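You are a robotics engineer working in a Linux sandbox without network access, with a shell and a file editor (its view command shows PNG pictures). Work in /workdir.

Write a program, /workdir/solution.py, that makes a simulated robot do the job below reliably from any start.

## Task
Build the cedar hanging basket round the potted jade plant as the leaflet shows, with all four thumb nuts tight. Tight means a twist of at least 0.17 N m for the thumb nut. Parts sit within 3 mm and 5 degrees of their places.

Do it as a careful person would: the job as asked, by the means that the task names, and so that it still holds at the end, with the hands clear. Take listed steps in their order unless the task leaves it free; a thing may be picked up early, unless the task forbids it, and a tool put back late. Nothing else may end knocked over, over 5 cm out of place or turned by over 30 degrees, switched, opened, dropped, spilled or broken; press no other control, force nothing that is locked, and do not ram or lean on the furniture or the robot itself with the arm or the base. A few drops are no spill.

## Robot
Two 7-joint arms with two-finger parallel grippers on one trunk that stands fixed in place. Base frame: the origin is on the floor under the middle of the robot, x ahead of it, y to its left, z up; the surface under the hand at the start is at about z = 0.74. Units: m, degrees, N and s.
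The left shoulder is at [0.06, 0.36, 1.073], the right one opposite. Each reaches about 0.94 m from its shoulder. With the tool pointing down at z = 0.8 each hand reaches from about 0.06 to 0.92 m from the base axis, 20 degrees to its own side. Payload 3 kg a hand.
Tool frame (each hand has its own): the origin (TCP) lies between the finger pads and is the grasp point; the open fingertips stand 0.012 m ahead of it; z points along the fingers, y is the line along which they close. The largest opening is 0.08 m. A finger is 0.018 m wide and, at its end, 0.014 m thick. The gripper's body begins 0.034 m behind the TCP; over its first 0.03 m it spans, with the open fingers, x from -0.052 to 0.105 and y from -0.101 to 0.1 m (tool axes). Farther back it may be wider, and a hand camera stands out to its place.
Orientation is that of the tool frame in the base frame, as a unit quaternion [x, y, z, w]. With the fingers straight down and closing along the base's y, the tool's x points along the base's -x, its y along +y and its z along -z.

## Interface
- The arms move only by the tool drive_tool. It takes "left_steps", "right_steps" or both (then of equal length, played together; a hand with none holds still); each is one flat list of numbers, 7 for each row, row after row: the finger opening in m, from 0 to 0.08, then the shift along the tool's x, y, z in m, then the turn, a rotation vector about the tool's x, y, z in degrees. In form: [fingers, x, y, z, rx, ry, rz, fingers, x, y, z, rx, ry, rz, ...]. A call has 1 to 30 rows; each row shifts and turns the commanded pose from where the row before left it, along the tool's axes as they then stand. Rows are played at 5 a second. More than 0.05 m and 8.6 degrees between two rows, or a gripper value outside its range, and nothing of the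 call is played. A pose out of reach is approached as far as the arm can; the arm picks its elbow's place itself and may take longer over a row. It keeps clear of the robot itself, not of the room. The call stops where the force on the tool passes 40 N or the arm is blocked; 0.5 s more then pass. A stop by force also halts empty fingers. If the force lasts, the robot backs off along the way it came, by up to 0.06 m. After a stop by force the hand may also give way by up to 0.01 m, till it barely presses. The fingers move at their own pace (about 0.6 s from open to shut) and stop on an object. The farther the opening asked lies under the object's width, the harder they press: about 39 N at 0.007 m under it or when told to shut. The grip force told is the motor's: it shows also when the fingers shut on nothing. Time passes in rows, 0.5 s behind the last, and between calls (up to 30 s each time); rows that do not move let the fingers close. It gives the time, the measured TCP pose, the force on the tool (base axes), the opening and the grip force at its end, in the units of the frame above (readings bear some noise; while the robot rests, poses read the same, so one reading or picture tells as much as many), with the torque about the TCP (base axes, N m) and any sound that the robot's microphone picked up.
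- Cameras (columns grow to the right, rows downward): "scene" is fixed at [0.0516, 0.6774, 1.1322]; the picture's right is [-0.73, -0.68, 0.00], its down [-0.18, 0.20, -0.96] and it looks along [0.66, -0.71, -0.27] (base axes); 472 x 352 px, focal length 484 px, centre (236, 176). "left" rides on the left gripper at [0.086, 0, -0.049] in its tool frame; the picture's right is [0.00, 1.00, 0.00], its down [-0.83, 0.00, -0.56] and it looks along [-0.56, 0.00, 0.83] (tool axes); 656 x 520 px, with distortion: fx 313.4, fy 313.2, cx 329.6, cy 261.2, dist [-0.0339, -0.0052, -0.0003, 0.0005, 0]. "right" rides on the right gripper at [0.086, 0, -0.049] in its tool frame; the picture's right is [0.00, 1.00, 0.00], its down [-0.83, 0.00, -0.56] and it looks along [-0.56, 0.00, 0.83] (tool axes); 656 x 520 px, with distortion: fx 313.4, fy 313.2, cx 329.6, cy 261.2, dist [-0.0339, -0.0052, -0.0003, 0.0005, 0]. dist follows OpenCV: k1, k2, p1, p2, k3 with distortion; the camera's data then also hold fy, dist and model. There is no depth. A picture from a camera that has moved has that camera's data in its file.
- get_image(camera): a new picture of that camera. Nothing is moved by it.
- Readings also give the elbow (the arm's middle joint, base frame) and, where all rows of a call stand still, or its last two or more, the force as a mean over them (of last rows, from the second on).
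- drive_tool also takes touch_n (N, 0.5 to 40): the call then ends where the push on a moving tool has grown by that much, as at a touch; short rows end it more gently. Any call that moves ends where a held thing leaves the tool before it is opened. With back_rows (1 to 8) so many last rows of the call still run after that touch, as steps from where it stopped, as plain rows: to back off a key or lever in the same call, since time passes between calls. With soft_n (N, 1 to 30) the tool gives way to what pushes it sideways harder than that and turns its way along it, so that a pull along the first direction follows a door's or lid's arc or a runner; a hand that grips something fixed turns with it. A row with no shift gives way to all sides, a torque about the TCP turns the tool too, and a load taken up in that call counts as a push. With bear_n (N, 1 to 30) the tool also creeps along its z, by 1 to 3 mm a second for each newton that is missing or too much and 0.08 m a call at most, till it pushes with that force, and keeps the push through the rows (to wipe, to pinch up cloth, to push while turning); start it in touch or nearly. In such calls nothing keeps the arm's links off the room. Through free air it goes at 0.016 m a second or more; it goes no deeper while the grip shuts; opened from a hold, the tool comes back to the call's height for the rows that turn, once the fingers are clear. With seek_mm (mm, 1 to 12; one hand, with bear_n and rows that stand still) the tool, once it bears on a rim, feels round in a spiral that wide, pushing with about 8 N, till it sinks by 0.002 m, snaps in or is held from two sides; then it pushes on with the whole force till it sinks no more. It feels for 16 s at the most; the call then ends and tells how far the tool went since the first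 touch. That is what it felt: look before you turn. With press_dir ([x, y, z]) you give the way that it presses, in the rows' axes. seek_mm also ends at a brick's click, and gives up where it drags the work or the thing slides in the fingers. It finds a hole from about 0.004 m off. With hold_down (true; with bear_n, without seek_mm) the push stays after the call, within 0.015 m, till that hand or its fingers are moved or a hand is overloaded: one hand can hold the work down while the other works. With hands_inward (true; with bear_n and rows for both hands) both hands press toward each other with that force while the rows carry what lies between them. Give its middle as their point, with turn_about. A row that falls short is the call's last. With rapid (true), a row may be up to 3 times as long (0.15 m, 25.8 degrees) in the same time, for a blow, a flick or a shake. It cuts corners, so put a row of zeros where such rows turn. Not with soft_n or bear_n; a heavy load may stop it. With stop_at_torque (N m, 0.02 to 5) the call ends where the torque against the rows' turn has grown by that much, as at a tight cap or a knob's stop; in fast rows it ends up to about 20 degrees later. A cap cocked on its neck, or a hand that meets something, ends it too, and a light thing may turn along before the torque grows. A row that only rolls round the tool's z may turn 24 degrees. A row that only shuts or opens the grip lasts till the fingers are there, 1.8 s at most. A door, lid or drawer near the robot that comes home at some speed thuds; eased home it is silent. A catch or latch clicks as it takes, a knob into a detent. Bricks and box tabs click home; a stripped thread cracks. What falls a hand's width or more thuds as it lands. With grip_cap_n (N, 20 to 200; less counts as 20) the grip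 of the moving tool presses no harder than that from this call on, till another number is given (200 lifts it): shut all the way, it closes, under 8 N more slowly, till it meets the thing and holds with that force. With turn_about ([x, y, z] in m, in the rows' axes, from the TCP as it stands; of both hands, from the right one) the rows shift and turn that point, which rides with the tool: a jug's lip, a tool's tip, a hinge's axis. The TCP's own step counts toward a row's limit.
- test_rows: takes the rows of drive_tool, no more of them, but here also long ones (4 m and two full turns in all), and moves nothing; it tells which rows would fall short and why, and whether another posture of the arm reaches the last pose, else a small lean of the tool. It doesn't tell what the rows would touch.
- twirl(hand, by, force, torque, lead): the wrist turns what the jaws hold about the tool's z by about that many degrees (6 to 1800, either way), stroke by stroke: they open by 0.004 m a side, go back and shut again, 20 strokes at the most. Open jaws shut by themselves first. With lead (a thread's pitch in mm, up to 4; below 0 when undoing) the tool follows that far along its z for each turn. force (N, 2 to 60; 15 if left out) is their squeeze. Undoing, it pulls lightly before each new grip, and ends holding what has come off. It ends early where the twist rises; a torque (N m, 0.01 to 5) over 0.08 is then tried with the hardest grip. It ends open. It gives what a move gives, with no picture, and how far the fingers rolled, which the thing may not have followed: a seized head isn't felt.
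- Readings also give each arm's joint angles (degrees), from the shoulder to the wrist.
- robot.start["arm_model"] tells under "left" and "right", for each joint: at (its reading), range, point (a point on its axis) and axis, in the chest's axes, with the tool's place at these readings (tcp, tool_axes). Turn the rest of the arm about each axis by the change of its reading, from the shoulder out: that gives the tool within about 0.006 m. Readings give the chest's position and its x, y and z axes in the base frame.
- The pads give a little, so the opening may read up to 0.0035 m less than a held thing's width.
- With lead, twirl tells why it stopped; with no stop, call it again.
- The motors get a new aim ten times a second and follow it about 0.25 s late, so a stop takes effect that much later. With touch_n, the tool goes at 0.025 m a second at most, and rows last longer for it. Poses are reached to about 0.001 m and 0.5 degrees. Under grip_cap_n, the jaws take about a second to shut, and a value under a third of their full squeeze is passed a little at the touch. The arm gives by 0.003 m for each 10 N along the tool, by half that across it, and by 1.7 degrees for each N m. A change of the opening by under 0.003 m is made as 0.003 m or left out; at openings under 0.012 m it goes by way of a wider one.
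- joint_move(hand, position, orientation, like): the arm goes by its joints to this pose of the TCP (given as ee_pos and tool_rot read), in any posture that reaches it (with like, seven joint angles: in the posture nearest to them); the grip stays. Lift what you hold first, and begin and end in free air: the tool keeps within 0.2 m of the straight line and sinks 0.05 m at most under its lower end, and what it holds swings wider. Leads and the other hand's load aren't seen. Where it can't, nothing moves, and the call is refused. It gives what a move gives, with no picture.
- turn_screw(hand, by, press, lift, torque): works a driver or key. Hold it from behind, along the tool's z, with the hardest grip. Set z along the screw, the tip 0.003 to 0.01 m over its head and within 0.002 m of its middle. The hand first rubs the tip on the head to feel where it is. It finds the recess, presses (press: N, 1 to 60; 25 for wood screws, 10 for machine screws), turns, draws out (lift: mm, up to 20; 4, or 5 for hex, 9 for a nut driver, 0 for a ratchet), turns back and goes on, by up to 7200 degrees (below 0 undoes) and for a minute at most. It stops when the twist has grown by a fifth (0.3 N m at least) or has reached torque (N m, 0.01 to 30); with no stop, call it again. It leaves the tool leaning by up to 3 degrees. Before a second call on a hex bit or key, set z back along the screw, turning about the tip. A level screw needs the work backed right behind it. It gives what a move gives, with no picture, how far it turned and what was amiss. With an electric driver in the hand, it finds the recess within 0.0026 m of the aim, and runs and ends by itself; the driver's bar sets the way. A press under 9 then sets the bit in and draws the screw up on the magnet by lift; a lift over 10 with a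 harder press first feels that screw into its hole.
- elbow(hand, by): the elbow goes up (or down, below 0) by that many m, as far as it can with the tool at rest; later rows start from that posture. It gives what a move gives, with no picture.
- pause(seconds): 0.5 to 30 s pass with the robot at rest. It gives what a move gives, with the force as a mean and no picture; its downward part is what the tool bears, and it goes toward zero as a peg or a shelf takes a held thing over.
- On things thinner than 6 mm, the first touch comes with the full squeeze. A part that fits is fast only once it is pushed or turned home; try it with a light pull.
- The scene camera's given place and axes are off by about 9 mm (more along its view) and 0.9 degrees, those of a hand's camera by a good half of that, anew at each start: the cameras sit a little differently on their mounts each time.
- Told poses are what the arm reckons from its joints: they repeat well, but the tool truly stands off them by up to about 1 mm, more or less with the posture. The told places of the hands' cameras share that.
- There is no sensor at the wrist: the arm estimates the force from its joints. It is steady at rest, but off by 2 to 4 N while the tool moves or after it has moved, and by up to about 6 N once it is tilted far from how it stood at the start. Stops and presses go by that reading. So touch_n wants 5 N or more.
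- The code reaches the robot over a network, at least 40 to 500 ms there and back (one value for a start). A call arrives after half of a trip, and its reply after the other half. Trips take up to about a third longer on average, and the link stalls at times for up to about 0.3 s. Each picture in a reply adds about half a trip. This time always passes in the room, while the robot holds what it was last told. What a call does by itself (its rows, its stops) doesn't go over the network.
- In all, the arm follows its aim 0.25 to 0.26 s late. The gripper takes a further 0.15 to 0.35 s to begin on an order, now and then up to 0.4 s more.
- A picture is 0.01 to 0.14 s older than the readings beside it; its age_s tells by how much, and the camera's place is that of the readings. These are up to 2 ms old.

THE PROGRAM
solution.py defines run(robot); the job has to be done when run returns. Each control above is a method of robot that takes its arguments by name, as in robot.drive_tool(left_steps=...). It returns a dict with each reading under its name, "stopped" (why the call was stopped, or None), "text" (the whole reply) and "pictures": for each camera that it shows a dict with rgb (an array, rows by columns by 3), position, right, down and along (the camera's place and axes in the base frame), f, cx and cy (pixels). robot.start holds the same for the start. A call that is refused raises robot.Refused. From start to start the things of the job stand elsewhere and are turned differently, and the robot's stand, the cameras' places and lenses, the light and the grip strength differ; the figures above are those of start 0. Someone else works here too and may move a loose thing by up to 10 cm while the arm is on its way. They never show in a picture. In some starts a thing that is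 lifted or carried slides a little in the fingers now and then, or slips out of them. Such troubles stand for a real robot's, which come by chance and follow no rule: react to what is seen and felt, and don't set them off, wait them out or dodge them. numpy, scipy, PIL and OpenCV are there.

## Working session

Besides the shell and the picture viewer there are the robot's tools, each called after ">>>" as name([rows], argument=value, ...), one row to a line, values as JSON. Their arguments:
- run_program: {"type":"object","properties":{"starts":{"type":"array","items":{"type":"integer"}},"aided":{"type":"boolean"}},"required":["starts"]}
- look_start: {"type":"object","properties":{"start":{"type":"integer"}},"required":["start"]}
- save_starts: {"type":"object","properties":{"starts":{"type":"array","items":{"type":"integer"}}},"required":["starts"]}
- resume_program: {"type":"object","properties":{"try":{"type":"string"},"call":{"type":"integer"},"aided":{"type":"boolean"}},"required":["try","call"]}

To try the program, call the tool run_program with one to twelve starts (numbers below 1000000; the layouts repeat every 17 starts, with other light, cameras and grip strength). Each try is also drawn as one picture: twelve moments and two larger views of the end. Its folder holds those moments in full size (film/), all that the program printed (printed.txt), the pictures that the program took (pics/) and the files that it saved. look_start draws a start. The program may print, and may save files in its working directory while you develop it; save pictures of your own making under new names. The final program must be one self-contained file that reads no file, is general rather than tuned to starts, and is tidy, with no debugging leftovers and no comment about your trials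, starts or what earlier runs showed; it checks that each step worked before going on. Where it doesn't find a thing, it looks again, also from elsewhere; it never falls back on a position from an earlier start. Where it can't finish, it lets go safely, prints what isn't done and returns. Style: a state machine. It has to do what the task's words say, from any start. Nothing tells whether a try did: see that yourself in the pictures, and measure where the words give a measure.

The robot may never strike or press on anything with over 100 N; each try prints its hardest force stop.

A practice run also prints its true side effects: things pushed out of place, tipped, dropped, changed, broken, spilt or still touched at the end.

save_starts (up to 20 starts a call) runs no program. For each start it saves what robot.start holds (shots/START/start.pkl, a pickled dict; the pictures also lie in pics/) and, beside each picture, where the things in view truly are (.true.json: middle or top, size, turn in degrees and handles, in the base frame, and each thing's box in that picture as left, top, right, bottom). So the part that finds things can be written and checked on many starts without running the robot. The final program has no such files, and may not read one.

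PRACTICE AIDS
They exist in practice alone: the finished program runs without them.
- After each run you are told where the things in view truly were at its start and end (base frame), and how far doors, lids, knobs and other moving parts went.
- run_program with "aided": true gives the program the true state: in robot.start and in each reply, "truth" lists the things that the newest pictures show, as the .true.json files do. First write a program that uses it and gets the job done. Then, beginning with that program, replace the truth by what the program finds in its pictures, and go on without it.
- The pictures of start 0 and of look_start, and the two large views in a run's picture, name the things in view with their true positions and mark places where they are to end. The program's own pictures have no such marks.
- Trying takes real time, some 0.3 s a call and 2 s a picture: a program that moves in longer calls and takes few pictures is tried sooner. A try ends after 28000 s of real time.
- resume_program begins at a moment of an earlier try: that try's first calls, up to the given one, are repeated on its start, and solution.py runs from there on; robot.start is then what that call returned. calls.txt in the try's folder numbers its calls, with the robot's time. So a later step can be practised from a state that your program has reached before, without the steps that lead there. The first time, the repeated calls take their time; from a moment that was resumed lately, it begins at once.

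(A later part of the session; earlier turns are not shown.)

```bash
cd /workdir && wc -l src/*.py && cat src/20_arm.py
```

```text
   115 src/10_core.py
   254 src/12_shapes.py
   131 src/15_view.py
   106 src/16_fit.py
   109 src/17_calib.py
   262 src/18_find.py
   216 src/20_arm.py
    95 src/22_room.py
   123 src/24_grips.py
   518 src/26_world.py
   369 src/30_skills.py
   173 src/40_job.py
    28 src/x_arm0.py
    30 src/x_drop.py
    15 src/x_e1.py
    50 src/x_e2.py
    13 src/x_e3.py
    33 src/x_e4.py
    33 src/x_exp.py
   111 src/x_log.py
     1 src/x_opt.py
    10 src/x_util.py
  2795 total


# ---------------------------------------------------------------- arms

class Trouble(Exception):
    """A step did not work; the state machine looks again and retries."""


class Surprise(Trouble):
    """A part lies otherwise than was thought; it has been measured, and the step is planned anew."""


Posture = namedtuple("Posture", "spare elbow bend roll wrist")
ELBOW_BACK = 0.05                     # the elbows stay out of the space behind the robot, which no camera shows


class Chain:
    """Reach and wrist range of one arm, from the model that the robot tells; the other hand rests at `neighbour`."""

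    def __init__(self, model, chest, neighbour):
        self.neighbour = neighbour
        points = chest(np.array(model["point"], float))
        axes = unit(np.array(model["axis"], float)) @ chest.R.T
        tool = chest @ Pose(model["tcp"], np.array(model["tool_axes"], float).T)
        self.joints, self.tool = list(zip(points, axes, model["at"])), tool
        self.shoulder = points[1]
        self.upper = np.linalg.norm(points[3] - points[1])
        self.fore = np.linalg.norm(points[5] - points[3])
        self.kink = np.arccos(abs(axes[4] @ unit(points[5] - points[3])))
        wrist = tool.inverse()(points[5])
        self.length, self.crank = -wrist[2], np.linalg.norm(wrist[:2])
        self.sense = np.sign(axes[6] @ tool.R[:, 2])
        self.zero = model["at"][6] + self.sense * bearing(wrist)
        self.bend_range, self.roll_range = np.array(model["range"][5:], float)

    def forward(self, angles):
        """The tool's pose at these angles of the joints, and how it changes with each of them."""
        frame, lines = Pose(np.zeros(3)), []
        for (point, axis, zero), angle in zip(self.joints, angles):
            lines.append((frame(point), frame.R @ axis))
            turn = rotation(np.radians(angle - zero) * axis)
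            frame = frame @ Pose(point - turn @ point, turn)
        tool = frame @ self.tool
        return tool, np.array([np.r_[cross(axis, tool.p - point), axis] for point, axis in lines]).T

    def follow(self, angles, pose):
        """The angles for a pose that differ least from the given ones: that is how the robot picks them."""
        for _ in range(2):
            tool, rates = self.forward(angles)
            angles = angles + np.degrees(np.linalg.pinv(rates) @ tool.twist_to(pose))
        return angles

    def unwound(self, angles):
        """Angles for the same pose of the tool, with the upper arm's roll a step nearer to zero."""
        idle = np.linalg.svd(self.forward(angles)[1])[2][-1]
        return angles - idle * np.clip(angles[2] / idle[2], -25, 25)

    def reach_to(self, wrist):
        """With the elbow up: the distance to the wrist, how far ahead the elbow is, and the forearm's direction."""
        x, y, z = wrist - self.shoulder
        out, span = math.hypot(x, y), math.hypot(x, y, z)
        dip = math.acos(min((span ** 2 + self.fore ** 2 - self.upper ** 2) / (2 * span * self.fore), 1))
        slope = math.atan2(z, out) - dip - self.kink
        return span, out - self.fore * math.cos(slope + self.kink), np.array([x, y, out * math.tan(slope)]) * math.cos(slope) / out

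    def posture(self, pose):
        """Spare reach, how far ahead the elbow is, the last two joints' angles, and the wrist's frame."""
        z = pose.R[:, 2]
        flange = pose.p - self.length * z
        ahead = unit(cross(z, cross(UP, flange - self.shoulder)))
        aside, forearm = cross(z, ahead), self.reach_to(flange - self.crank * ahead)[2]
        bend = math.degrees(math.asin(forearm @ ahead))
        outward = unit(max(forearm @ ahead + 0.15, 0.2) * ahead + (forearm @ aside) * aside)     # a sideways lean swings the wrist round
        wrist = flange - self.crank * outward
        span, elbow, forearm = self.reach_to(wrist)
        hinge = cross(z, outward) * np.sign(self.shoulder[1])
        back = unit(forearm @ hinge * hinge - forearm)
        middle = self.roll_range.mean()
        return Posture(spare=min(self.upper + self.fore - span, span - 0.2), elbow=elbow, bend=bend,
                       roll=middle + wrap(self.zero - self.sense * bearing(-outward @ pose.R) - middle),
                       wrist=Pose(wrist, np.stack([back, cross(hinge, back), hinge], 1)))

    def reaches(self, pose, spare=0.012, play=12.0):
        """A wrist that is bent back throws the elbow out, so only a hand that slants far out may have it."""
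        posture = self.posture(pose)
        least_bend = self.bend_range[0] + play if posture.elbow > 0.22 and pose.tilt < 152 else 0.0
        return (min(posture.spare, posture.elbow + ELBOW_BACK) >= spare and posture.bend >= least_bend
                and self.roll_range[0] + play <= posture.roll <= self.roll_range[1] - play
                and all(np.hypot(*(p - self.neighbour)[:2]) > 0.26 + spare for p in (pose.p, posture.wrist.p)))

    def within(self, pose, spare=0.008):
        """The pose itself, or drawn toward the shoulder if it lies too far out."""
        inward = at_height(self.shoulder - pose.p, 0)
        for _ in range(4 * (inward @ inward > 0.25)):
            lack = spare - self.posture(pose).spare
            if lack <= 0:
                break
            pose = pose.shifted((lack + 0.001) * unit(inward))
        return pose

    def path(self, a, b, step=0.04, turn=8.0):
        """Poses from a to b: as straight as the reach allows, and turning the way round that the wrist allows."""
        swing = b.R @ a.R.T
        yaw = np.degrees(np.arctan2(swing[1, 0] - swing[0, 1], swing[0, 0] + swing[1, 1]))
        wanted = (wrap(bearing(b.p - self.shoulder) - bearing(a.p - self.shoulder))
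                  - self.sense * (self.posture(b).roll - self.posture(a).roll))
        if a.gap(b)[1] > 20:
            yaw = wanted + wrap(yaw - wanted)
        lean = rotvec(spin("z", -yaw) @ swing)
        angle = np.hypot(yaw, np.degrees(np.linalg.norm(lean)))
        n = int(max(1, np.ceil(np.linalg.norm(b.p - a.p) / step), np.ceil(angle / turn)))
        way = [Pose(a.p + (b.p - a.p) * t, spin("z", yaw * t) @ rotation(lean * t) @ a.R) for t in np.arange(1, n) / n]
        poses = [a]
        for pose in [self.within(pose) for pose in way] + [b]:
            last, parts = poses[-1], int(np.linalg.norm(pose.p - poses[-1].p) / (step + 0.005)) + 1
            poses += [last.nudged(last.twist_to(pose) * (i + 1) / parts) for i in range(parts)]
        return poses[1:]


class Arm:
    """One arm: its readings, its commanded pose, its gripper and its camera."""

    def __init__(self, robot, name):
        self.robot, self.name = robot, name
        self.side = 1.0 if name == "left" else -1.0
        start = robot.start
        chest = Pose(start["chest position"], np.array(start["chest axes"], float).T)
        self.parking = Pose([0.54, 0.5 * self.side, 1.14], DOWN)
        self.chain = Chain(start["arm_model"][name], chest, self.parking.p * (1, -1, 1))
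        self.read(start)
        self.aim = self.pose
        self.opening = min(self.width, OPEN)
        self.lens = Lens(start["pictures"][name], self.pose)
        self.load = None

    def read(self, reply):
        own = self.name + "_"
        self.pose = Pose(reply[own + "ee_pos"], Rotation.from_quat(reply[own + "tool_rot"]).as_matrix())
        self.force = np.array(reply[own + "contact_force"], float)
        self.torque = np.array(reply[own + "torque"], float)
        self.width = reply[own + "grip_width"]
        self.angles = np.array(reply[own + "joint angles"], float)
        self.stopped = reply["stopped"]

    def play(self, script, **options):
        """Plays a row for each pose or new opening of the fingers. Returns False if the robot stopped on the way."""
        for first in range(0, len(script), 30):
            rows, last = [], self.aim
            for entry in script[first:first + 30]:
                pose, self.opening = (entry, self.opening) if isinstance(entry, Pose) else (last, entry)
                step = last.inverse() @ pose
                shift, turn = np.round(step.p, 4), np.round(np.degrees(rotvec(step.R)), 2)
                rows += [self.opening, *shift, *turn]
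                last = last @ Pose(shift, rotation(np.radians(turn)))
            self.read(self.robot.drive_tool(**{self.name + "_steps": [float(v) for v in rows]}, **options))
            self.aim = self.pose if self.stopped else last
            if self.stopped:
                return False
        return True

    def way(self, goals, step=0.04, turn=8.0):
        """Poses straight from goal to goal, with a still one at each corner."""
        poses = []
        for last, goal in zip((self.aim,) + goals, goals):
            if last.gap(goal)[0] > 1e-4 or last.gap(goal)[1] > 0.02:
                poses += poses[-1:] + self.chain.path(last, goal, step, turn)
        return poses

    def move(self, *goals, step=0.04, turn=8.0, rest=0, **options):
        return self.play(self.way(goals, step, turn) + [goals[-1]] * rest, **options)

    def go(self, *goals, **options):
        """Moves through free air and comes to rest."""
        self.move(*goals, rest=3, **options)
        self.arrive(goals[-1])

    def arrive(self, goal):
        if self.stopped:
            raise Trouble("the %s hand was stopped: %s" % (self.name, self.stopped))
        self.aim = self.pose
        if self.pose.gap(goal)[0] > 0.012:
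            raise Trouble("the %s hand fell short" % self.name)

    def unwind(self):
        """The upper arm winds up as the hand moves about, which swings the elbow out; this turns it back, unless the forearm winds up instead."""
        for _ in range(4):
            like = self.chain.unwound(self.angles)
            if abs(self.angles[2]) < 10 or abs(like[4]) > max(60, abs(self.angles[4])):
                break
            try:
                self.read(self.robot.joint_move(hand=self.name, position=self.pose.p.tolist(), like=like.tolist(),
                                                orientation=Rotation.from_matrix(self.pose.R).as_quat().tolist()))
            except self.robot.Refused:
                break
            self.aim = self.pose

    def cruise(self, *goals):
        """Goes a long way, with stops to unwind wherever they are needed."""
        way = self.way(goals)
        while way:
            self.unwind()
            angles, count = self.angles, 0
            while count < len(way) and abs(angles[2] - self.angles[2]) < 15:
                angles, count = self.chain.follow(angles, way[count]), count + 1
            self.play(way[:count] + [way[count - 1]] * 3)
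            self.arrive(way[count - 1])
            way = way[count:]

    def jaws(self, opening):
        self.play([opening] * 2)

    def look(self):
        picture = self.robot.get_image(camera=self.name)["pictures"][self.name]
        view = View(picture, self.pose, self.width, self.lens)
        self.pose = view.tool
        return view
```

```bash
cd /workdir && cat src/10_core.py src/22_room.py src/24_grips.py
```

```text
import math
from collections import namedtuple
from enum import Enum
from functools import lru_cache
from itertools import islice, product

import cv2
import numpy as np
from scipy import ndimage
from scipy.optimize import least_squares
from scipy.sparse.csgraph import dijkstra
from scipy.spatial.transform import Rotation

HANDS = ("left", "right")
UP = np.array([0.0, 0.0, 1.0])
DOWN = np.diag([-1.0, 1.0, -1.0])     # tool axes: fingers down, camera on the robot's side
OPEN = 0.08


# ---------------------------------------------------------------- poses

def spin(axis, degrees):
    """Rotation matrix about the x, y or z axis."""
    c, s = np.cos(np.radians(degrees)), np.sin(np.radians(degrees))
    i, j = {"x": (1, 2), "y": (2, 0), "z": (0, 1)}[axis]
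    R = np.eye(3)
    R[i, i], R[i, j], R[j, i], R[j, j] = c, -s, s, c
    return R


def rotation(vector):
    return cv2.Rodrigues(np.asarray(vector, float).reshape(3, 1))[0]


def rotvec(R):
    return Rotation.from_matrix(R).as_rotvec()


def wrap(degrees, period=360.0):
    return (degrees + period / 2) % period - period / 2


def bearing(v):
    return float(np.degrees(np.arctan2(v[1], v[0])))


def heading(degrees):
    return spin("z", degrees)[:, 0]


def unit(v):
    return v / np.sqrt((v * v).sum(-1, keepdims=True) + 1e-24)


def cross(a, b):
    return np.array([a[1] * b[2] - a[2] * b[1], a[2] * b[0] - a[0] * b[2], a[0] * b[1] - a[1] * b[0]])


def at_height(p, z):
    return np.array([p[0], p[1], z])


def tool_axes(yaw, pitch=0.0, roll=0.0):
    """Fingers down, the camera on the side opposite to `yaw`; a positive pitch raises the camera."""
    return spin("z", yaw) @ spin("x", roll) @ spin("y", pitch) @ DOWN


class Pose:
    """A rigid frame: origin p and axes R."""

    def __init__(self, p, R=None):
        self.p = np.array(p, float)
        self.R = np.eye(3) if R is None else np.array(R, float)

    def __matmul__(self, other):
        return Pose(self.p + self.R @ other.p, self.R @ other.R)

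    def __call__(self, points):
        return np.asarray(points) @ self.R.T + self.p

    def inverse(self):
        return Pose(-self.R.T @ self.p, self.R.T)

    def shifted(self, shift):
        return Pose(self.p + shift, self.R)

    def raised(self, dz):
        return self.shifted(dz * UP)

    def nudged(self, twist):
        """Shifted and turned about its own origin, both along the outer axes."""
        return Pose(self.p + twist[:3], rotation(twist[3:]) @ self.R)

    def twist_to(self, other):
        return np.r_[other.p - self.p, rotvec(other.R @ self.R.T)]

    def gap(self, other):
        twist = self.twist_to(other)
        return np.linalg.norm(twist[:3]), np.degrees(np.linalg.norm(twist[3:]))

    @property
    def yaw(self):
        return bearing(self.R[:, 0])

    @property
    def tilt(self):
        return float(np.degrees(np.arccos(np.clip(self.R[2, 2], -1, 1))))


def rolled(degrees):
    return Pose(np.zeros(3), spin("x", degrees))


def flat_pose(x, y, z, yaw):
    return Pose([x, y, z], spin("z", yaw))


# ---------------------------------------------------------------- room for the hand

class Hull:
    """Boxes (low and high corner), or the upright cylinders in them, that want a margin of free room."""

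    def __init__(self, boxes, margin, rounded=False):
        low, high = np.moveaxis(np.array(boxes, float), 1, 0)
        self.middles, self.halves, self.rounded = (low + high) / 2, (high - low) / 2 + margin, rounded
        self.corners = (self.middles + self.halves * (2 * np.array(list(np.ndindex(2, 2, 2)))[:, None] - 1)).reshape(-1, 3)
        self.middle = (self.corners.min(0) + self.corners.max(0)) / 2
        self.radius = np.linalg.norm(self.corners - self.middle, axis=1).max()

    def gaps(self, points):
        offsets = np.abs(np.ascontiguousarray(points.T)[:, None] - self.middles.T[..., None])
        if self.rounded:
            offsets[:2] = np.sqrt(offsets[0] ** 2 + offsets[1] ** 2)
        return (offsets - self.halves.T[..., None]).max(0).min(0)


# In the tool's frame: the gripper's body, the box and the camera on it, and the last two links.
PALM = Hull([((-0.021, -0.102, -0.075), (0.021, 0.102, -0.034)), ((-0.033, -0.102, -0.105), (0.033, 0.102, -0.075)),
             ((-0.053, -0.018, -0.079), (-0.02, 0.018, -0.045)), ((0.02, -0.012, -0.105), (0.05, 0.012, -0.083)),
             ((0.05, -0.012, -0.095), (0.075, 0.012, -0.07)), ((0.071, -0.016, -0.09), (0.113, 0.016, -0.059)),
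             ((0.08, -0.016, -0.06), (0.103, 0.016, -0.05))], 0.003)
FLANGE = Hull([((-0.044, -0.044, -0.265), (0.044, 0.044, -0.105)), ((-0.088, -0.088, -0.155), (0.088, 0.088, -0.113)),
               ((-0.056, -0.056, -0.265), (0.056, 0.056, -0.155))], 0.005, rounded=True)
# In the wrist's frame: x toward the elbow, z along the wrist's hinge toward the robot's middle.
WRIST = Hull([((-r, -r, -0.045), (r, r, z)) for r, z in ((0.053, 0.1), (0.046, 0.115), (0.036, 0.125), (0.022, 0.131))], 0.01, rounded=True)
FOREARM = Hull([((0.02, -0.05, 0.03), (0.12, 0.05, 0.11)), ((0.02, -0.035, 0.11), (0.12, 0.035, 0.13)),
                ((0.12, -0.055, -0.055), (0.22, 0.055, 0.1)),
                ((0.22, -0.06, -0.06), (0.39, 0.06, 0.06))], 0.01)


@lru_cache(64)
def fingers(opening):
    return Hull(finger_boxes(opening), 0.001)


def hand_hulls(tool, opening):
    """The frames and hulls of a hand at a tool pose."""
    return [(tool, fingers(opening)), (tool, PALM), (tool, FLANGE)]


def link_hulls(arm, tool):
    wrist = arm.chain.posture(tool).wrist
    return [(wrist, WRIST), (wrist, FOREARM)]


def arm_hulls(arm, tool, opening):
    return hand_hulls(tool, opening) + link_hulls(arm, tool)


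def approach_hulls(arm, tool, opening):
    """The arm at a tool pose, and the hand on its way down there."""
    return arm_hulls(arm, tool, opening) + [hull for z in (0.02, 0.05) for hull in hand_hulls(tool.raised(z), opening)]


def thing_hull(shape, pose, margin=0.0):
    """A thing's box, with a margin at its sides."""
    return [(pose, Hull([(shape.low - (margin, margin, -0.004), shape.high + (margin, margin, 0))], 0.0))]


class Room:
    """The points of some things and of the fixed surroundings, above a table."""
    SIGHT = 0.03

    def __init__(self, things, fixed, level):
        clouds = [thing.cloud for thing in things] + [fixed]
        self.things, self.level = things, level
        self.points = np.vstack(clouds)
        self.columns, self.squares = self.points.T.copy(), (self.points ** 2).sum(1)
        self.owners = np.repeat(np.arange(len(clouds)), [len(cloud) for cloud in clouds])

    def gaps(self, hulls):
        """The gap from the hulls to each thing, then to the fixed surroundings, then to the table."""
        gaps = np.full(len(self.things) + 2, self.SIGHT)
        for frame, hull in hulls:
            middle = frame(hull.middle)
            near = np.flatnonzero(self.squares - 2 * middle @ self.columns < (hull.radius + self.SIGHT) ** 2 - middle @ middle)
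            if len(near):
                np.minimum.at(gaps, self.owners[near], hull.gaps((self.points[near] - frame.p) @ frame.R))
            gaps[-1] = min(gaps[-1], frame(hull.corners)[:, 2].min() - self.level)
        return gaps

    def clear(self, hulls, margin=0.0):
        gaps = self.gaps(hulls)
        return gaps[:-1].min() > margin and gaps[-1] > 0

    def in_the_way(self, hulls, margin=0.0):
        """The loose things that the hulls meet; None if they meet what can't be moved."""
        gaps = self.gaps(hulls)
        met = [thing for thing, gap in zip(self.things, gaps) if gap <= margin]
        return met if gaps[-2] > margin and gaps[-1] > 0 and all(thing.loose for thing in met) else None


# ---------------------------------------------------------------- seats and ways to take hold

HOVER = 0.06                          # the hand looks from this far above a grip
NUT_PITCHES = (-14, -20, -26)         # at a nut the hand leans away from the hanger by one of these
NUT_WIDTH, NUT_OPENING, ROD_WIDTH = 0.0245, 0.035, 0.0055
THREAD_LENGTH = 0.006                 # a nut drops onto its rod till it stands this far above its seat


def slat_seat(layer, side):
    turn = spin("z", 90 * (layer % 2))
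    return Pose(turn @ (0, side * ROD_OFFSET, RAIL_TOP + (layer + 0.5) * SLAT_SIDE), turn)


# Where the parts belong in the floor's frame, in the leaflet's order.
SEATS = {SLAT: [slat_seat(layer, side) for layer in range(3) for side in (-1, 1)],
         PLANT: [Pose(BOARD_TOP * UP)],
         HANGER: [Pose(STACK_TOP * UP)],
         NUT: [Pose(corner + (STACK_TOP + EYE_THICKNESS + NUT_HEIGHT / 2) * UP) for corner in CORNERS]}


class Use(Enum):
    BUILD = "held so that it can be built in"
    CARRY = "held so that it can be put elsewhere"
    SLIDE = "gripped and slid over the table"
    TUG = "gripped by a rod and drawn over the table"
    RAKE = "drawn nearer by the fingertips behind it"


# The tool's pose in the thing's frame, the opening on the way there, the width once shut, and a cost.
Grip = namedtuple("Grip", "use pose opening width cost")


def slat_grips():
    for yaw, pitch, along, opening in product((0, 180), (15, 0, 30), (0, 0.03, -0.03, 0.06, -0.06, -0.08), (0.032, 0.025)):
        use = Use.BUILD if pitch == 15 and along == 0 else Use.CARRY
        pose = Pose((along - 0.004) * heading(yaw) + 0.0065 * UP, tool_axes(yaw, pitch))
        yield Grip(use, pose, opening, SLAT_SIDE, 3 * abs(along) + abs(pitch - 15) / 150 - 10 * opening)
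    for yaw, pitch, along in product((90, 270), (35, -30, 45), (0, 0.03, -0.03, 0.055, -0.055, 0.08, -0.08)):
        axes = tool_axes(yaw + 180 * (pitch < 0), pitch)
        edge = np.array([along, 0, SLAT_SIDE / 2]) - SLAT_SIDE / 2 * heading(yaw)
        pose = Pose(edge + axes @ (0.0115 * np.sign(pitch), 0, -0.004), axes)
        yield Grip(Use.RAKE, pose, float(np.clip(0.16 - 2 * abs(along), 0.0, 0.06)), None, 6 * abs(along))


def nut_grip(yaw, pitch):
    use = Use.BUILD if pitch in NUT_PITCHES else Use.CARRY
    return Grip(use, Pose(0.009 * UP, tool_axes(yaw, pitch)), NUT_OPENING, NUT_WIDTH, abs(pitch) / 100)


def nut_grips():
    return [nut_grip(yaw, pitch) for yaw, pitch in product(range(0, 360, 20), NUT_PITCHES + (20, 45))]


def plant_grips():
    for yaw, pitch in product((90, 270), (0, 12)):
        yield Grip(Use.BUILD, Pose(0.129 * UP, tool_axes(yaw, pitch)), 0.04, 0.0165, pitch / 50)


def hanger_grips():
    for yaw, pitch in product((0, 180), (0, 12, 24)):
        axes = tool_axes(yaw, pitch)
        yield Grip(Use.BUILD, Pose(0.2245 * UP - 0.009 * axes[:, 2], axes), 0.03, 0.0046, pitch / 100)
    for yaw, pitch in product(range(0, 360, 15), (50, 60)):
        yield Grip(Use.CARRY, Pose(0.195 * UP, tool_axes(yaw, pitch)), 0.06, 0.026, pitch / 100)


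def bar_grips(bar):
    """Grips for sliding the basket by one of its rails or slats, given by its pose in the floor's frame."""
    for yaw, along, pitch in product((0, 180), (0, 0.03, 0.045, -0.045), (0, 15)):
        pose = bar @ Pose(along * heading(yaw) + 0.0105 * UP, tool_axes(yaw, pitch))
        yield Grip(Use.SLIDE, pose, 0.032, SLAT_SIDE, abs(along) + pitch / 100)


def fitting(shape, grips):
    """Those grips in which the hand clears the thing itself."""
    room = Room([], shape.cloud, shape.low[2])
    return [grip for grip in grips if room.clear(hand_hulls(grip.pose, grip.opening))]


GRIPS = {shape: fitting(shape, grips()) for shape, grips in
         ((SLAT, slat_grips), (NUT, nut_grips), (PLANT, plant_grips), (HANGER, hanger_grips))}


# A part with the axes `before` is taken, and swung about the fingers' closing line till it has the axes `after`.
# A swing that does not help it upright only takes it to a better place.
Swing = namedtuple("Swing", "before grip after helps")


def make_swing(before, point, yaw, pitches, opening, width):
    """The TCP is at `point` from the part's origin, in the base's axes, and the hand's pitch goes from one value to another."""
    start, end = (tool_axes(yaw, pitch) for pitch in pitches)
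    grip = Grip(Use.CARRY, Pose(before.T @ point, before.T @ start), opening, width, 0.0)
    return Swing(before, grip, end @ start.T @ before, pitches[0] != pitches[1])


def slat_swings():
    """A slat on its side is stood on end, taken by its other two faces and laid down."""
    for (start, end), yaw in product(((45, -45), (-15, 75), (30, -60)), (0, 180)):
        point = 0.085 * heading(yaw) + 0.0068 * UP
        on_side, flat = (make_swing(axes, point, yaw + 180 * (start < 0), (start, end), 0.036, SLAT_SIDE)
                         for axes in (spin("x", 90), np.eye(3)))
        yield on_side
        yield Swing(flat.after, flat.grip._replace(opening=0.045), flat.before, True)


def nut_swings():
    """A nut on its side is swung till it falls upright; one upside down, till it falls on its side."""
    swings = []
    for tilt, turn in [(tilt, 0) for tilt in NUT_TILTS] + [(180, turn) for turn in range(0, 180, 30)]:
        pose = lying(NUT, spin("y", tilt) @ spin("z", turn), np.zeros(3), 0.0)
        point = pose(0.007 * UP * (1 if tilt < 180 else -1))
        point = at_height(point, max(point[2], 0.0168)) - pose.p
        for yaw, pitches in product((0, 180), product((45, 20, 0, -30), repeat=2)):
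            swing = make_swing(pose.R, point, yaw, pitches, NUT_OPENING, NUT_WIDTH)
            rest = Pose(point, swing.after).tilt
            if rest < (26 if tilt < 180 else 110) or pitches[0] == pitches[1]:
                swings.append((not swing.helps, rest if swing.helps else abs(pitches[0]), swing))
    return [swing for *_, swing in sorted(swings, key=lambda entry: entry[:2])]


SWINGS = {SLAT: list(slat_swings()), NUT: nut_swings()}
```

```bash
cd /workdir && sed -n 1,270p src/26_world.py
```

```text
# ---------------------------------------------------------------- planning

# A thing's way to a goal pose in one grip, and the loose things that have to go first.
Move = namedtuple("Move", "arm thing grip goal blockers")


class Stroke(namedtuple("Stroke", "arm pitch low high")):
    """The yaws between which an arm's hand, at one pitch, can turn at a rod without meeting the hanger."""

    @property
    def width(self):
        return self.high - self.low

    @property
    def middle(self):
        return (self.low + self.high) / 2


# Turned like this and standing about here, the basket offers each rod to one of the arms.
NUT_SITE = flat_pose(0.57, -0.04, 0, 0)
LEAST_STROKE, SHORT_STROKE = 60, 45
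UPPER_WORKS = np.vstack([SEATS[shape][0](shape.cloud) for shape in (PLANT, HANGER)])
OPEN_BASKET = np.vstack([FLOOR.cloud] + [seat(shape.cloud) for shape in (SLAT, PLANT) for seat in SEATS[shape]])
WHOLE_BASKET = np.vstack([OPEN_BASKET, SEATS[HANGER][0](HANGER.cloud)])


class World:
    """Where everything is, and what the hands can do there."""

    def __init__(self, arms, level, things, free, fixed):
        self.arms, self.level, self.things, self.free, self.fixed = arms, level, things, free, fixed
        self.floor = next(thing for thing in things if thing.shape is FLOOR)
        self.goal, self.tight = None, []

    def loose(self, shape):
        return [thing for thing in self.things if thing.shape is shape and thing.loose]

    @property
    def standing(self):
        return [thing for thing in self.things if thing.base not in self.arms]

    def built(self, shape=None):
        return [thing for thing in self.things if thing.base is self.floor and shape in (None, thing.shape)]

    def open_seats(self, shape):
        """The seats that are next for a kind of part."""
        seats = [seat for seat in SEATS[shape] if all(seat.gap(thing.place)[0] > 0.016 for thing in self.built(shape))]
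        return [seat for seat in seats if seat.p[2] < seats[0].p[2] + 0.001]

    def settle(self, part):
        """Counts a part as built in if it sits in an open seat; a nut, if it sits on its rod."""
        place = self.floor.pose.inverse() @ part.pose
        highest, tilt, turn = (THREAD_LENGTH, 8.0, 180.0) if part.shape is NUT else (0.0, 2.5, 4.0)
        for seat in self.open_seats(part.shape):
            aside, above = np.linalg.norm((place.p - seat.p)[:2]), place.p[2] - seat.p[2]
            if aside < 0.0022 and -0.006 < above < highest + 0.003 and place.tilt < tilt and abs(wrap(place.yaw - seat.yaw, 180)) < turn:
                part.base, part.place = self.floor, flat_pose(*place.p[:2], seat.p[2] + np.clip(above, 0, highest), place.yaw)
        return not part.loose

    def threaded(self, part):
        """Whether a part is a nut that has taken hold of a rod."""
        place = self.floor.pose.inverse()(part.pose.p)
        return part.shape is NUT and np.linalg.norm(np.abs(place[:2]) - ROD_OFFSET) < 0.005 and place[2] < ROD_TOP + 0.005

    def seat_of(self, part):
        return min(SEATS[part.shape], key=lambda seat: seat.gap(part.place)[0])

    def stays(self, part, views):
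        """Whether a part that was built in is still in its seat, as far as the views show it."""
        seen = Thing(part.shape, part.pose)
        share, count = fit(seen, views, [thing for thing in self.things if thing is not part], KNOWN, (0.004, 0.002))
        return count < 30 or share > 0.35 and (self.floor.pose @ self.seat_of(part)).gap(seen.pose)[0] < 0.003

    def room(self, *without):
        return Room([thing for thing in self.things if thing not in without], self.fixed, self.level)

    def access(self, arm, tool, opening, room, margin=0.0):
        """The loose things in the hand's way down to a pose; None if it can't go there."""
        if not (arm.chain.reaches(tool) and arm.chain.reaches(tool.raised(HOVER))):
            return None
        return room.in_the_way(approach_hulls(arm, tool, opening), margin)

    # ------------------------------------------------------------ routes

    @staticmethod
    def lowest(arm, corners, room, margin):
        """The corners of a way, raised to the least height at which it is clear; None if there is no such height."""
        def clear(tool):
            hulls = arm_hulls(arm, tool, max(arm.opening, arm.width))
            hulls += thing_hull(arm.load.shape, (tool @ arm.load.place).raised(-margin), 0.004) if arm.load else []
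            return (arm.chain.reaches(tool, 0.003, 3.0) or cramped and tool.gap(arm.pose)[0] < 0.08) and room.clear(hulls, margin)

        cramped = not arm.chain.reaches(arm.pose, 0.003, 3.0)
        for z in np.arange(min(corner.p[2] for corner in corners), 1.26, 0.015):
            higher = [corner.raised(max(0.0, z - corner.p[2])) for corner in corners]
            corners = [new if arm.chain.reaches(new, 0.008, 3.0) else old for new, old in zip(higher, corners)]
            way = corners[:1] + [tool for a, b in zip(corners, corners[1:]) for tool in arm.chain.path(a, b, 0.02, 6.0)]
            if all(map(clear, way[::4] + way)):
                return corners
        return None

    def route(self, arm, goal):
        """Corners of a way up, across and down to a tool pose, as low as it is clear; if need be by a detour."""
        room = self.room(arm.load)
        corners = arm.load and self.low_route(arm, goal, room)
        detours = [[Pose([x, y * arm.side, 1.1], end.R)] for x, y in ((0.56, 0.2), (0.66, 0.05)) for end in (goal, arm.pose)]
        start = [arm.pose]
        if arm.chain.posture(arm.pose).bend < 0:
            start.append(arm.chain.within(Pose(arm.pose.p, tool_axes(arm.pose.yaw + 180)), 0.015))
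        for detour, margin in product([[]] + detours, (0.012, 0.003, -0.001)):
            corners = corners or self.lowest(arm, start + detour + [goal], room, margin)
        if not corners:
            raise Trouble("no clear way for the %s hand" % arm.name)
        return corners + [goal]

    def low_route(self, arm, goal, room):
        """Corners of a way that keeps a load near the table, round the basket rather than over it; or None."""
        load = arm.load

        def height(tool):
            return (load.shape.cloud @ (tool.R @ load.place.R)[2]).min() + tool(load.place.p)[2] - self.level

        def toil(a, b):
            return 0.002 + np.hypot(*(b.p - a.p)[:2]) * (0.025 + (height(a) + height(b)) / 2) + 0.03 * abs(b.p[2] - a.p[2])

        low = goal.raised(0.02 - height(goal))
        stops = [low.shifted(at_height(self.floor.pose(0.21 * np.array([x, y, 0])) - goal(load.place.p), 0))
                 for x, y in product((-1, 0, 1), repeat=2) if x or y]
        stops = [stop for stop in stops if stop(load.place.p)[0] > NEAREST + 0.02] + [low]
        stops = [arm.pose] + list(filter(arm.chain.reaches, stops)) + [goal]
        costs, legs = np.array([[toil(a, b) for b in stops] for a in stops]), {}
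        while len(legs) < 30:
            way, before = [len(stops) - 1], dijkstra(costs, indices=0, return_predecessors=True)[1]
            while way[0] > 0:
                way.insert(0, before[way[0]])
            if way[0] < 0:
                break
            untried = next((leg for leg in zip(way, way[1:]) if leg not in legs), None)
            if untried is None:
                return [corner for leg in zip(way, way[1:]) for corner in legs[leg]]
            a, b = (stops[i] for i in untried)
            leg = legs[untried] = self.lowest(arm, [a, b], room, 0.012)
            costs[untried] = toil(*leg) + 0.03 * (leg[0].gap(a)[0] + leg[1].gap(b)[0]) if leg else np.inf
        return None

    def outlook(self, arm, over):
        """A tool pose beside the one that holds the load over its seat, for a second view of the rods."""
        outward, asides = at_height((over @ arm.load.place).p - self.floor.pose.p, 0), []
        if arm.load.shape is SLAT:
            asides = [outward, 0.7 * outward, -outward]
        if arm.load.shape is NUT:
            side = over.R[:, 1] * np.copysign(1, over.R[:, 1] @ (arm.pose.p - over.p))
            asides = [way * length * side + out * unit(outward) for length, out in ((0.05, 0.04), (0.035, 0), (0.02, 0)) for way in (1, -1)]
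        room = self.room(arm.load)
        tools = sorted(map(over.shifted, asides), key=lambda tool: tool(arm.load.place.p)[0] < NEAREST + 0.07)
        return next((tool for tool in tools if self.access(arm, tool, arm.width, room) == []
                     and room.clear(thing_hull(arm.load.shape, tool @ arm.load.place))), over)

    # ------------------------------------------------------------ single moves

    def strain(self, arm, tool):
        posture = arm.chain.posture(tool)
        return 3 * max(0.0, 0.08 - posture.spare) + abs(posture.roll - arm.chain.roll_range.mean()) / 1500

    def grips(self, thing, uses):
        """The ways to reach for a thing where it is, as (cost, arm, grip)."""
        found = [(grip.cost + self.strain(arm, thing.pose @ grip.pose), arm, grip)
                 for grip in GRIPS[thing.shape] if grip.use in uses
                 for arm in self.arms if arm.chain.reaches(thing.pose @ grip.pose)]
        return sorted(found, key=lambda entry: entry[0])

    def transfer(self, things, goals, uses):
        """The best move of one of the things to one of the poses that goals(arm, grip) gives, or None."""
        options = []
        for thing in things:
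            for cost, arm, grip in self.grips(thing, uses):
                options += [(cost + self.strain(arm, goal @ grip.pose) + thing.pose.gap(goal)[0] + thing.pose.gap(goal)[1] / 900,
                             Move(arm, thing, grip, goal, None)) for goal in goals(arm, grip) if arm.chain.reaches(goal @ grip.pose)]
        options.sort(key=lambda option: option[0])
        rooms, best = {}, None
        for margin in (0.0015, 0.0):
            for _, move in options:
                if move.thing not in rooms:
                    rooms[move.thing] = self.room(move.thing)
                blockers = []
                for pose in (move.thing.pose, move.goal):
                    met = self.access(move.arm, pose @ move.grip.pose, move.grip.opening, rooms[move.thing], margin)
                    blockers = None if met is None else blockers + [thing for thing in met if thing not in blockers]
                    if blockers is None or best and len(blockers) >= len(best.blockers):
                        break
                else:
                    best = move._replace(blockers=blockers)
                    if not blockers:
                        return best
        return best

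    def spots(self, thing, kept, axes=None):
        """Poses for a thing on the bare table outside the cells `kept`, the nearest first; upright unless axes are given."""
        taken = ~self.free | kept | footprint([Thing(FLOOR, self.goal or self.floor.pose)], 0.11 if thing.shape.tall else 0.03)
        for other in self.things:
            if other is not thing:
                wide = thing.shape.tall and other.shape.tall or PLANT in (thing.shape, other.shape)
                taken = taken | footprint([other], 0.05 if wide else 0.028)
        turns = range(-150, 181, 30)
        if axes is None:
            axes = spin("z", thing.pose.yaw)
            turns = {SLAT: range(-90, 91, 30), HANGER: (-30, 0, 30), PLANT: (-45, 0, 45, 90)}.get(thing.shape, (0,))
        found = []
        for turn in turns:
            turned = lying(thing.shape, spin("z", turn) @ axes, thing.pose.p, self.level)
            outline = stencil(thing.shape, turned.R, growth=0.005).astype(np.float32)
            overlap = cv2.filter2D(taken.astype(np.float32), -1, outline)
            places = GRID[::12, ::12][overlap[::12, ::12] < 0.5]
            far = [np.linalg.norm(places - arm.chain.shoulder[:2], axis=1) > 0.76 for arm in self.arms]
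            costs = np.linalg.norm(places - turned.p[:2], axis=1) + turned.gap(thing.pose)[1] / 1000 + 0.08 * np.any(far, 0)
            found += [(cost, Pose([*place, turned.p[2]], turned.R)) for cost, place, out in zip(costs, places, np.all(far, 0)) if not out]
        return [pose for _, pose in sorted(found, key=lambda entry: entry[0])]

    def landing(self, shape, pose):
        """How a part comes to lie when it is let go on the table in a pose."""
        axes = spin("z", pose.yaw) if Thing(shape, pose).upright else pose.R
        if shape is NUT and 30 < pose.tilt < 150:
            axes = spin("z", bearing(pose.R[:, 2])) @ spin("y", min(NUT_TILTS, key=lambda tilt: abs(tilt - pose.tilt)))
        return lying(shape, axes, pose.p, self.level)

    def holds(self, thing, uses, room, count=8):
        """The cheapest few (arm, grip) that nothing hinders."""
        found = []
        for margin in (0.0015, 0.0):
            for _, arm, grip in self.grips(thing, uses):
                if len(found) < count and self.access(arm, thing.pose @ grip.pose, grip.opening, room, margin) == []:
                    found.append((arm, grip))
            if found:
                break
        return found

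    def shift(self, thing, kept, good=None):
        """A move of a thing to the nearest good spot outside the cells `kept`, or None."""
        holds, room = self.holds(thing, (Use.BUILD, Use.CARRY), self.room(thing)), self.later_room(thing)
        good = good or (lambda pose: self.holds(Thing(thing.shape, pose), (Use.BUILD,), room, 1))
        for spot in self.spots(thing, kept)[:400] if holds else []:
            for arm, grip in holds:
                if self.access(arm, spot @ grip.pose, grip.opening + 0.006, room, 0.003) == []:
                    if good(spot):
                        return Move(arm, thing, grip, spot, [])
                    break
        return None

    def rake(self, thing, good=lambda pose: True, room=None):
        """A move that draws a slat nearer, to the first good place or else as far as it goes; or None."""
        room, best = room or self.room(thing), None
        for arm, grip in self.holds(thing, (Use.RAKE,), room, 4):
            way = unit(at_height(-(thing.pose @ grip.pose).R[:, 2], 0))
            if way @ unit(arm.chain.shoulder - thing.pose.p) < 0.3:
                continue
            for length in np.arange(0.01, 0.13, 0.01):
                goal = thing.pose.shifted(length * way)
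                if self.access(arm, goal @ grip.pose, grip.opening, room) != [] or not room.clear(thing_hull(SLAT, goal, 0.015 * (length > 0.02))):
                    break
                if length > 0.025 and good(goal.shifted(-0.01 * way)):
                    return Move(arm, thing, grip, goal, [])
                if length > 0.045 and (best is None or best.grip is grip and length < 0.075):
                    best = Move(arm, thing, grip, goal, [])
        return best

    def make_way(self, blockers, kept):
        """A move that gets one of these things out of the cells `kept`, or else frees one of them; or None."""
        for thing in sorted(blockers, key=lambda thing: thing.pose.p[0]):
```

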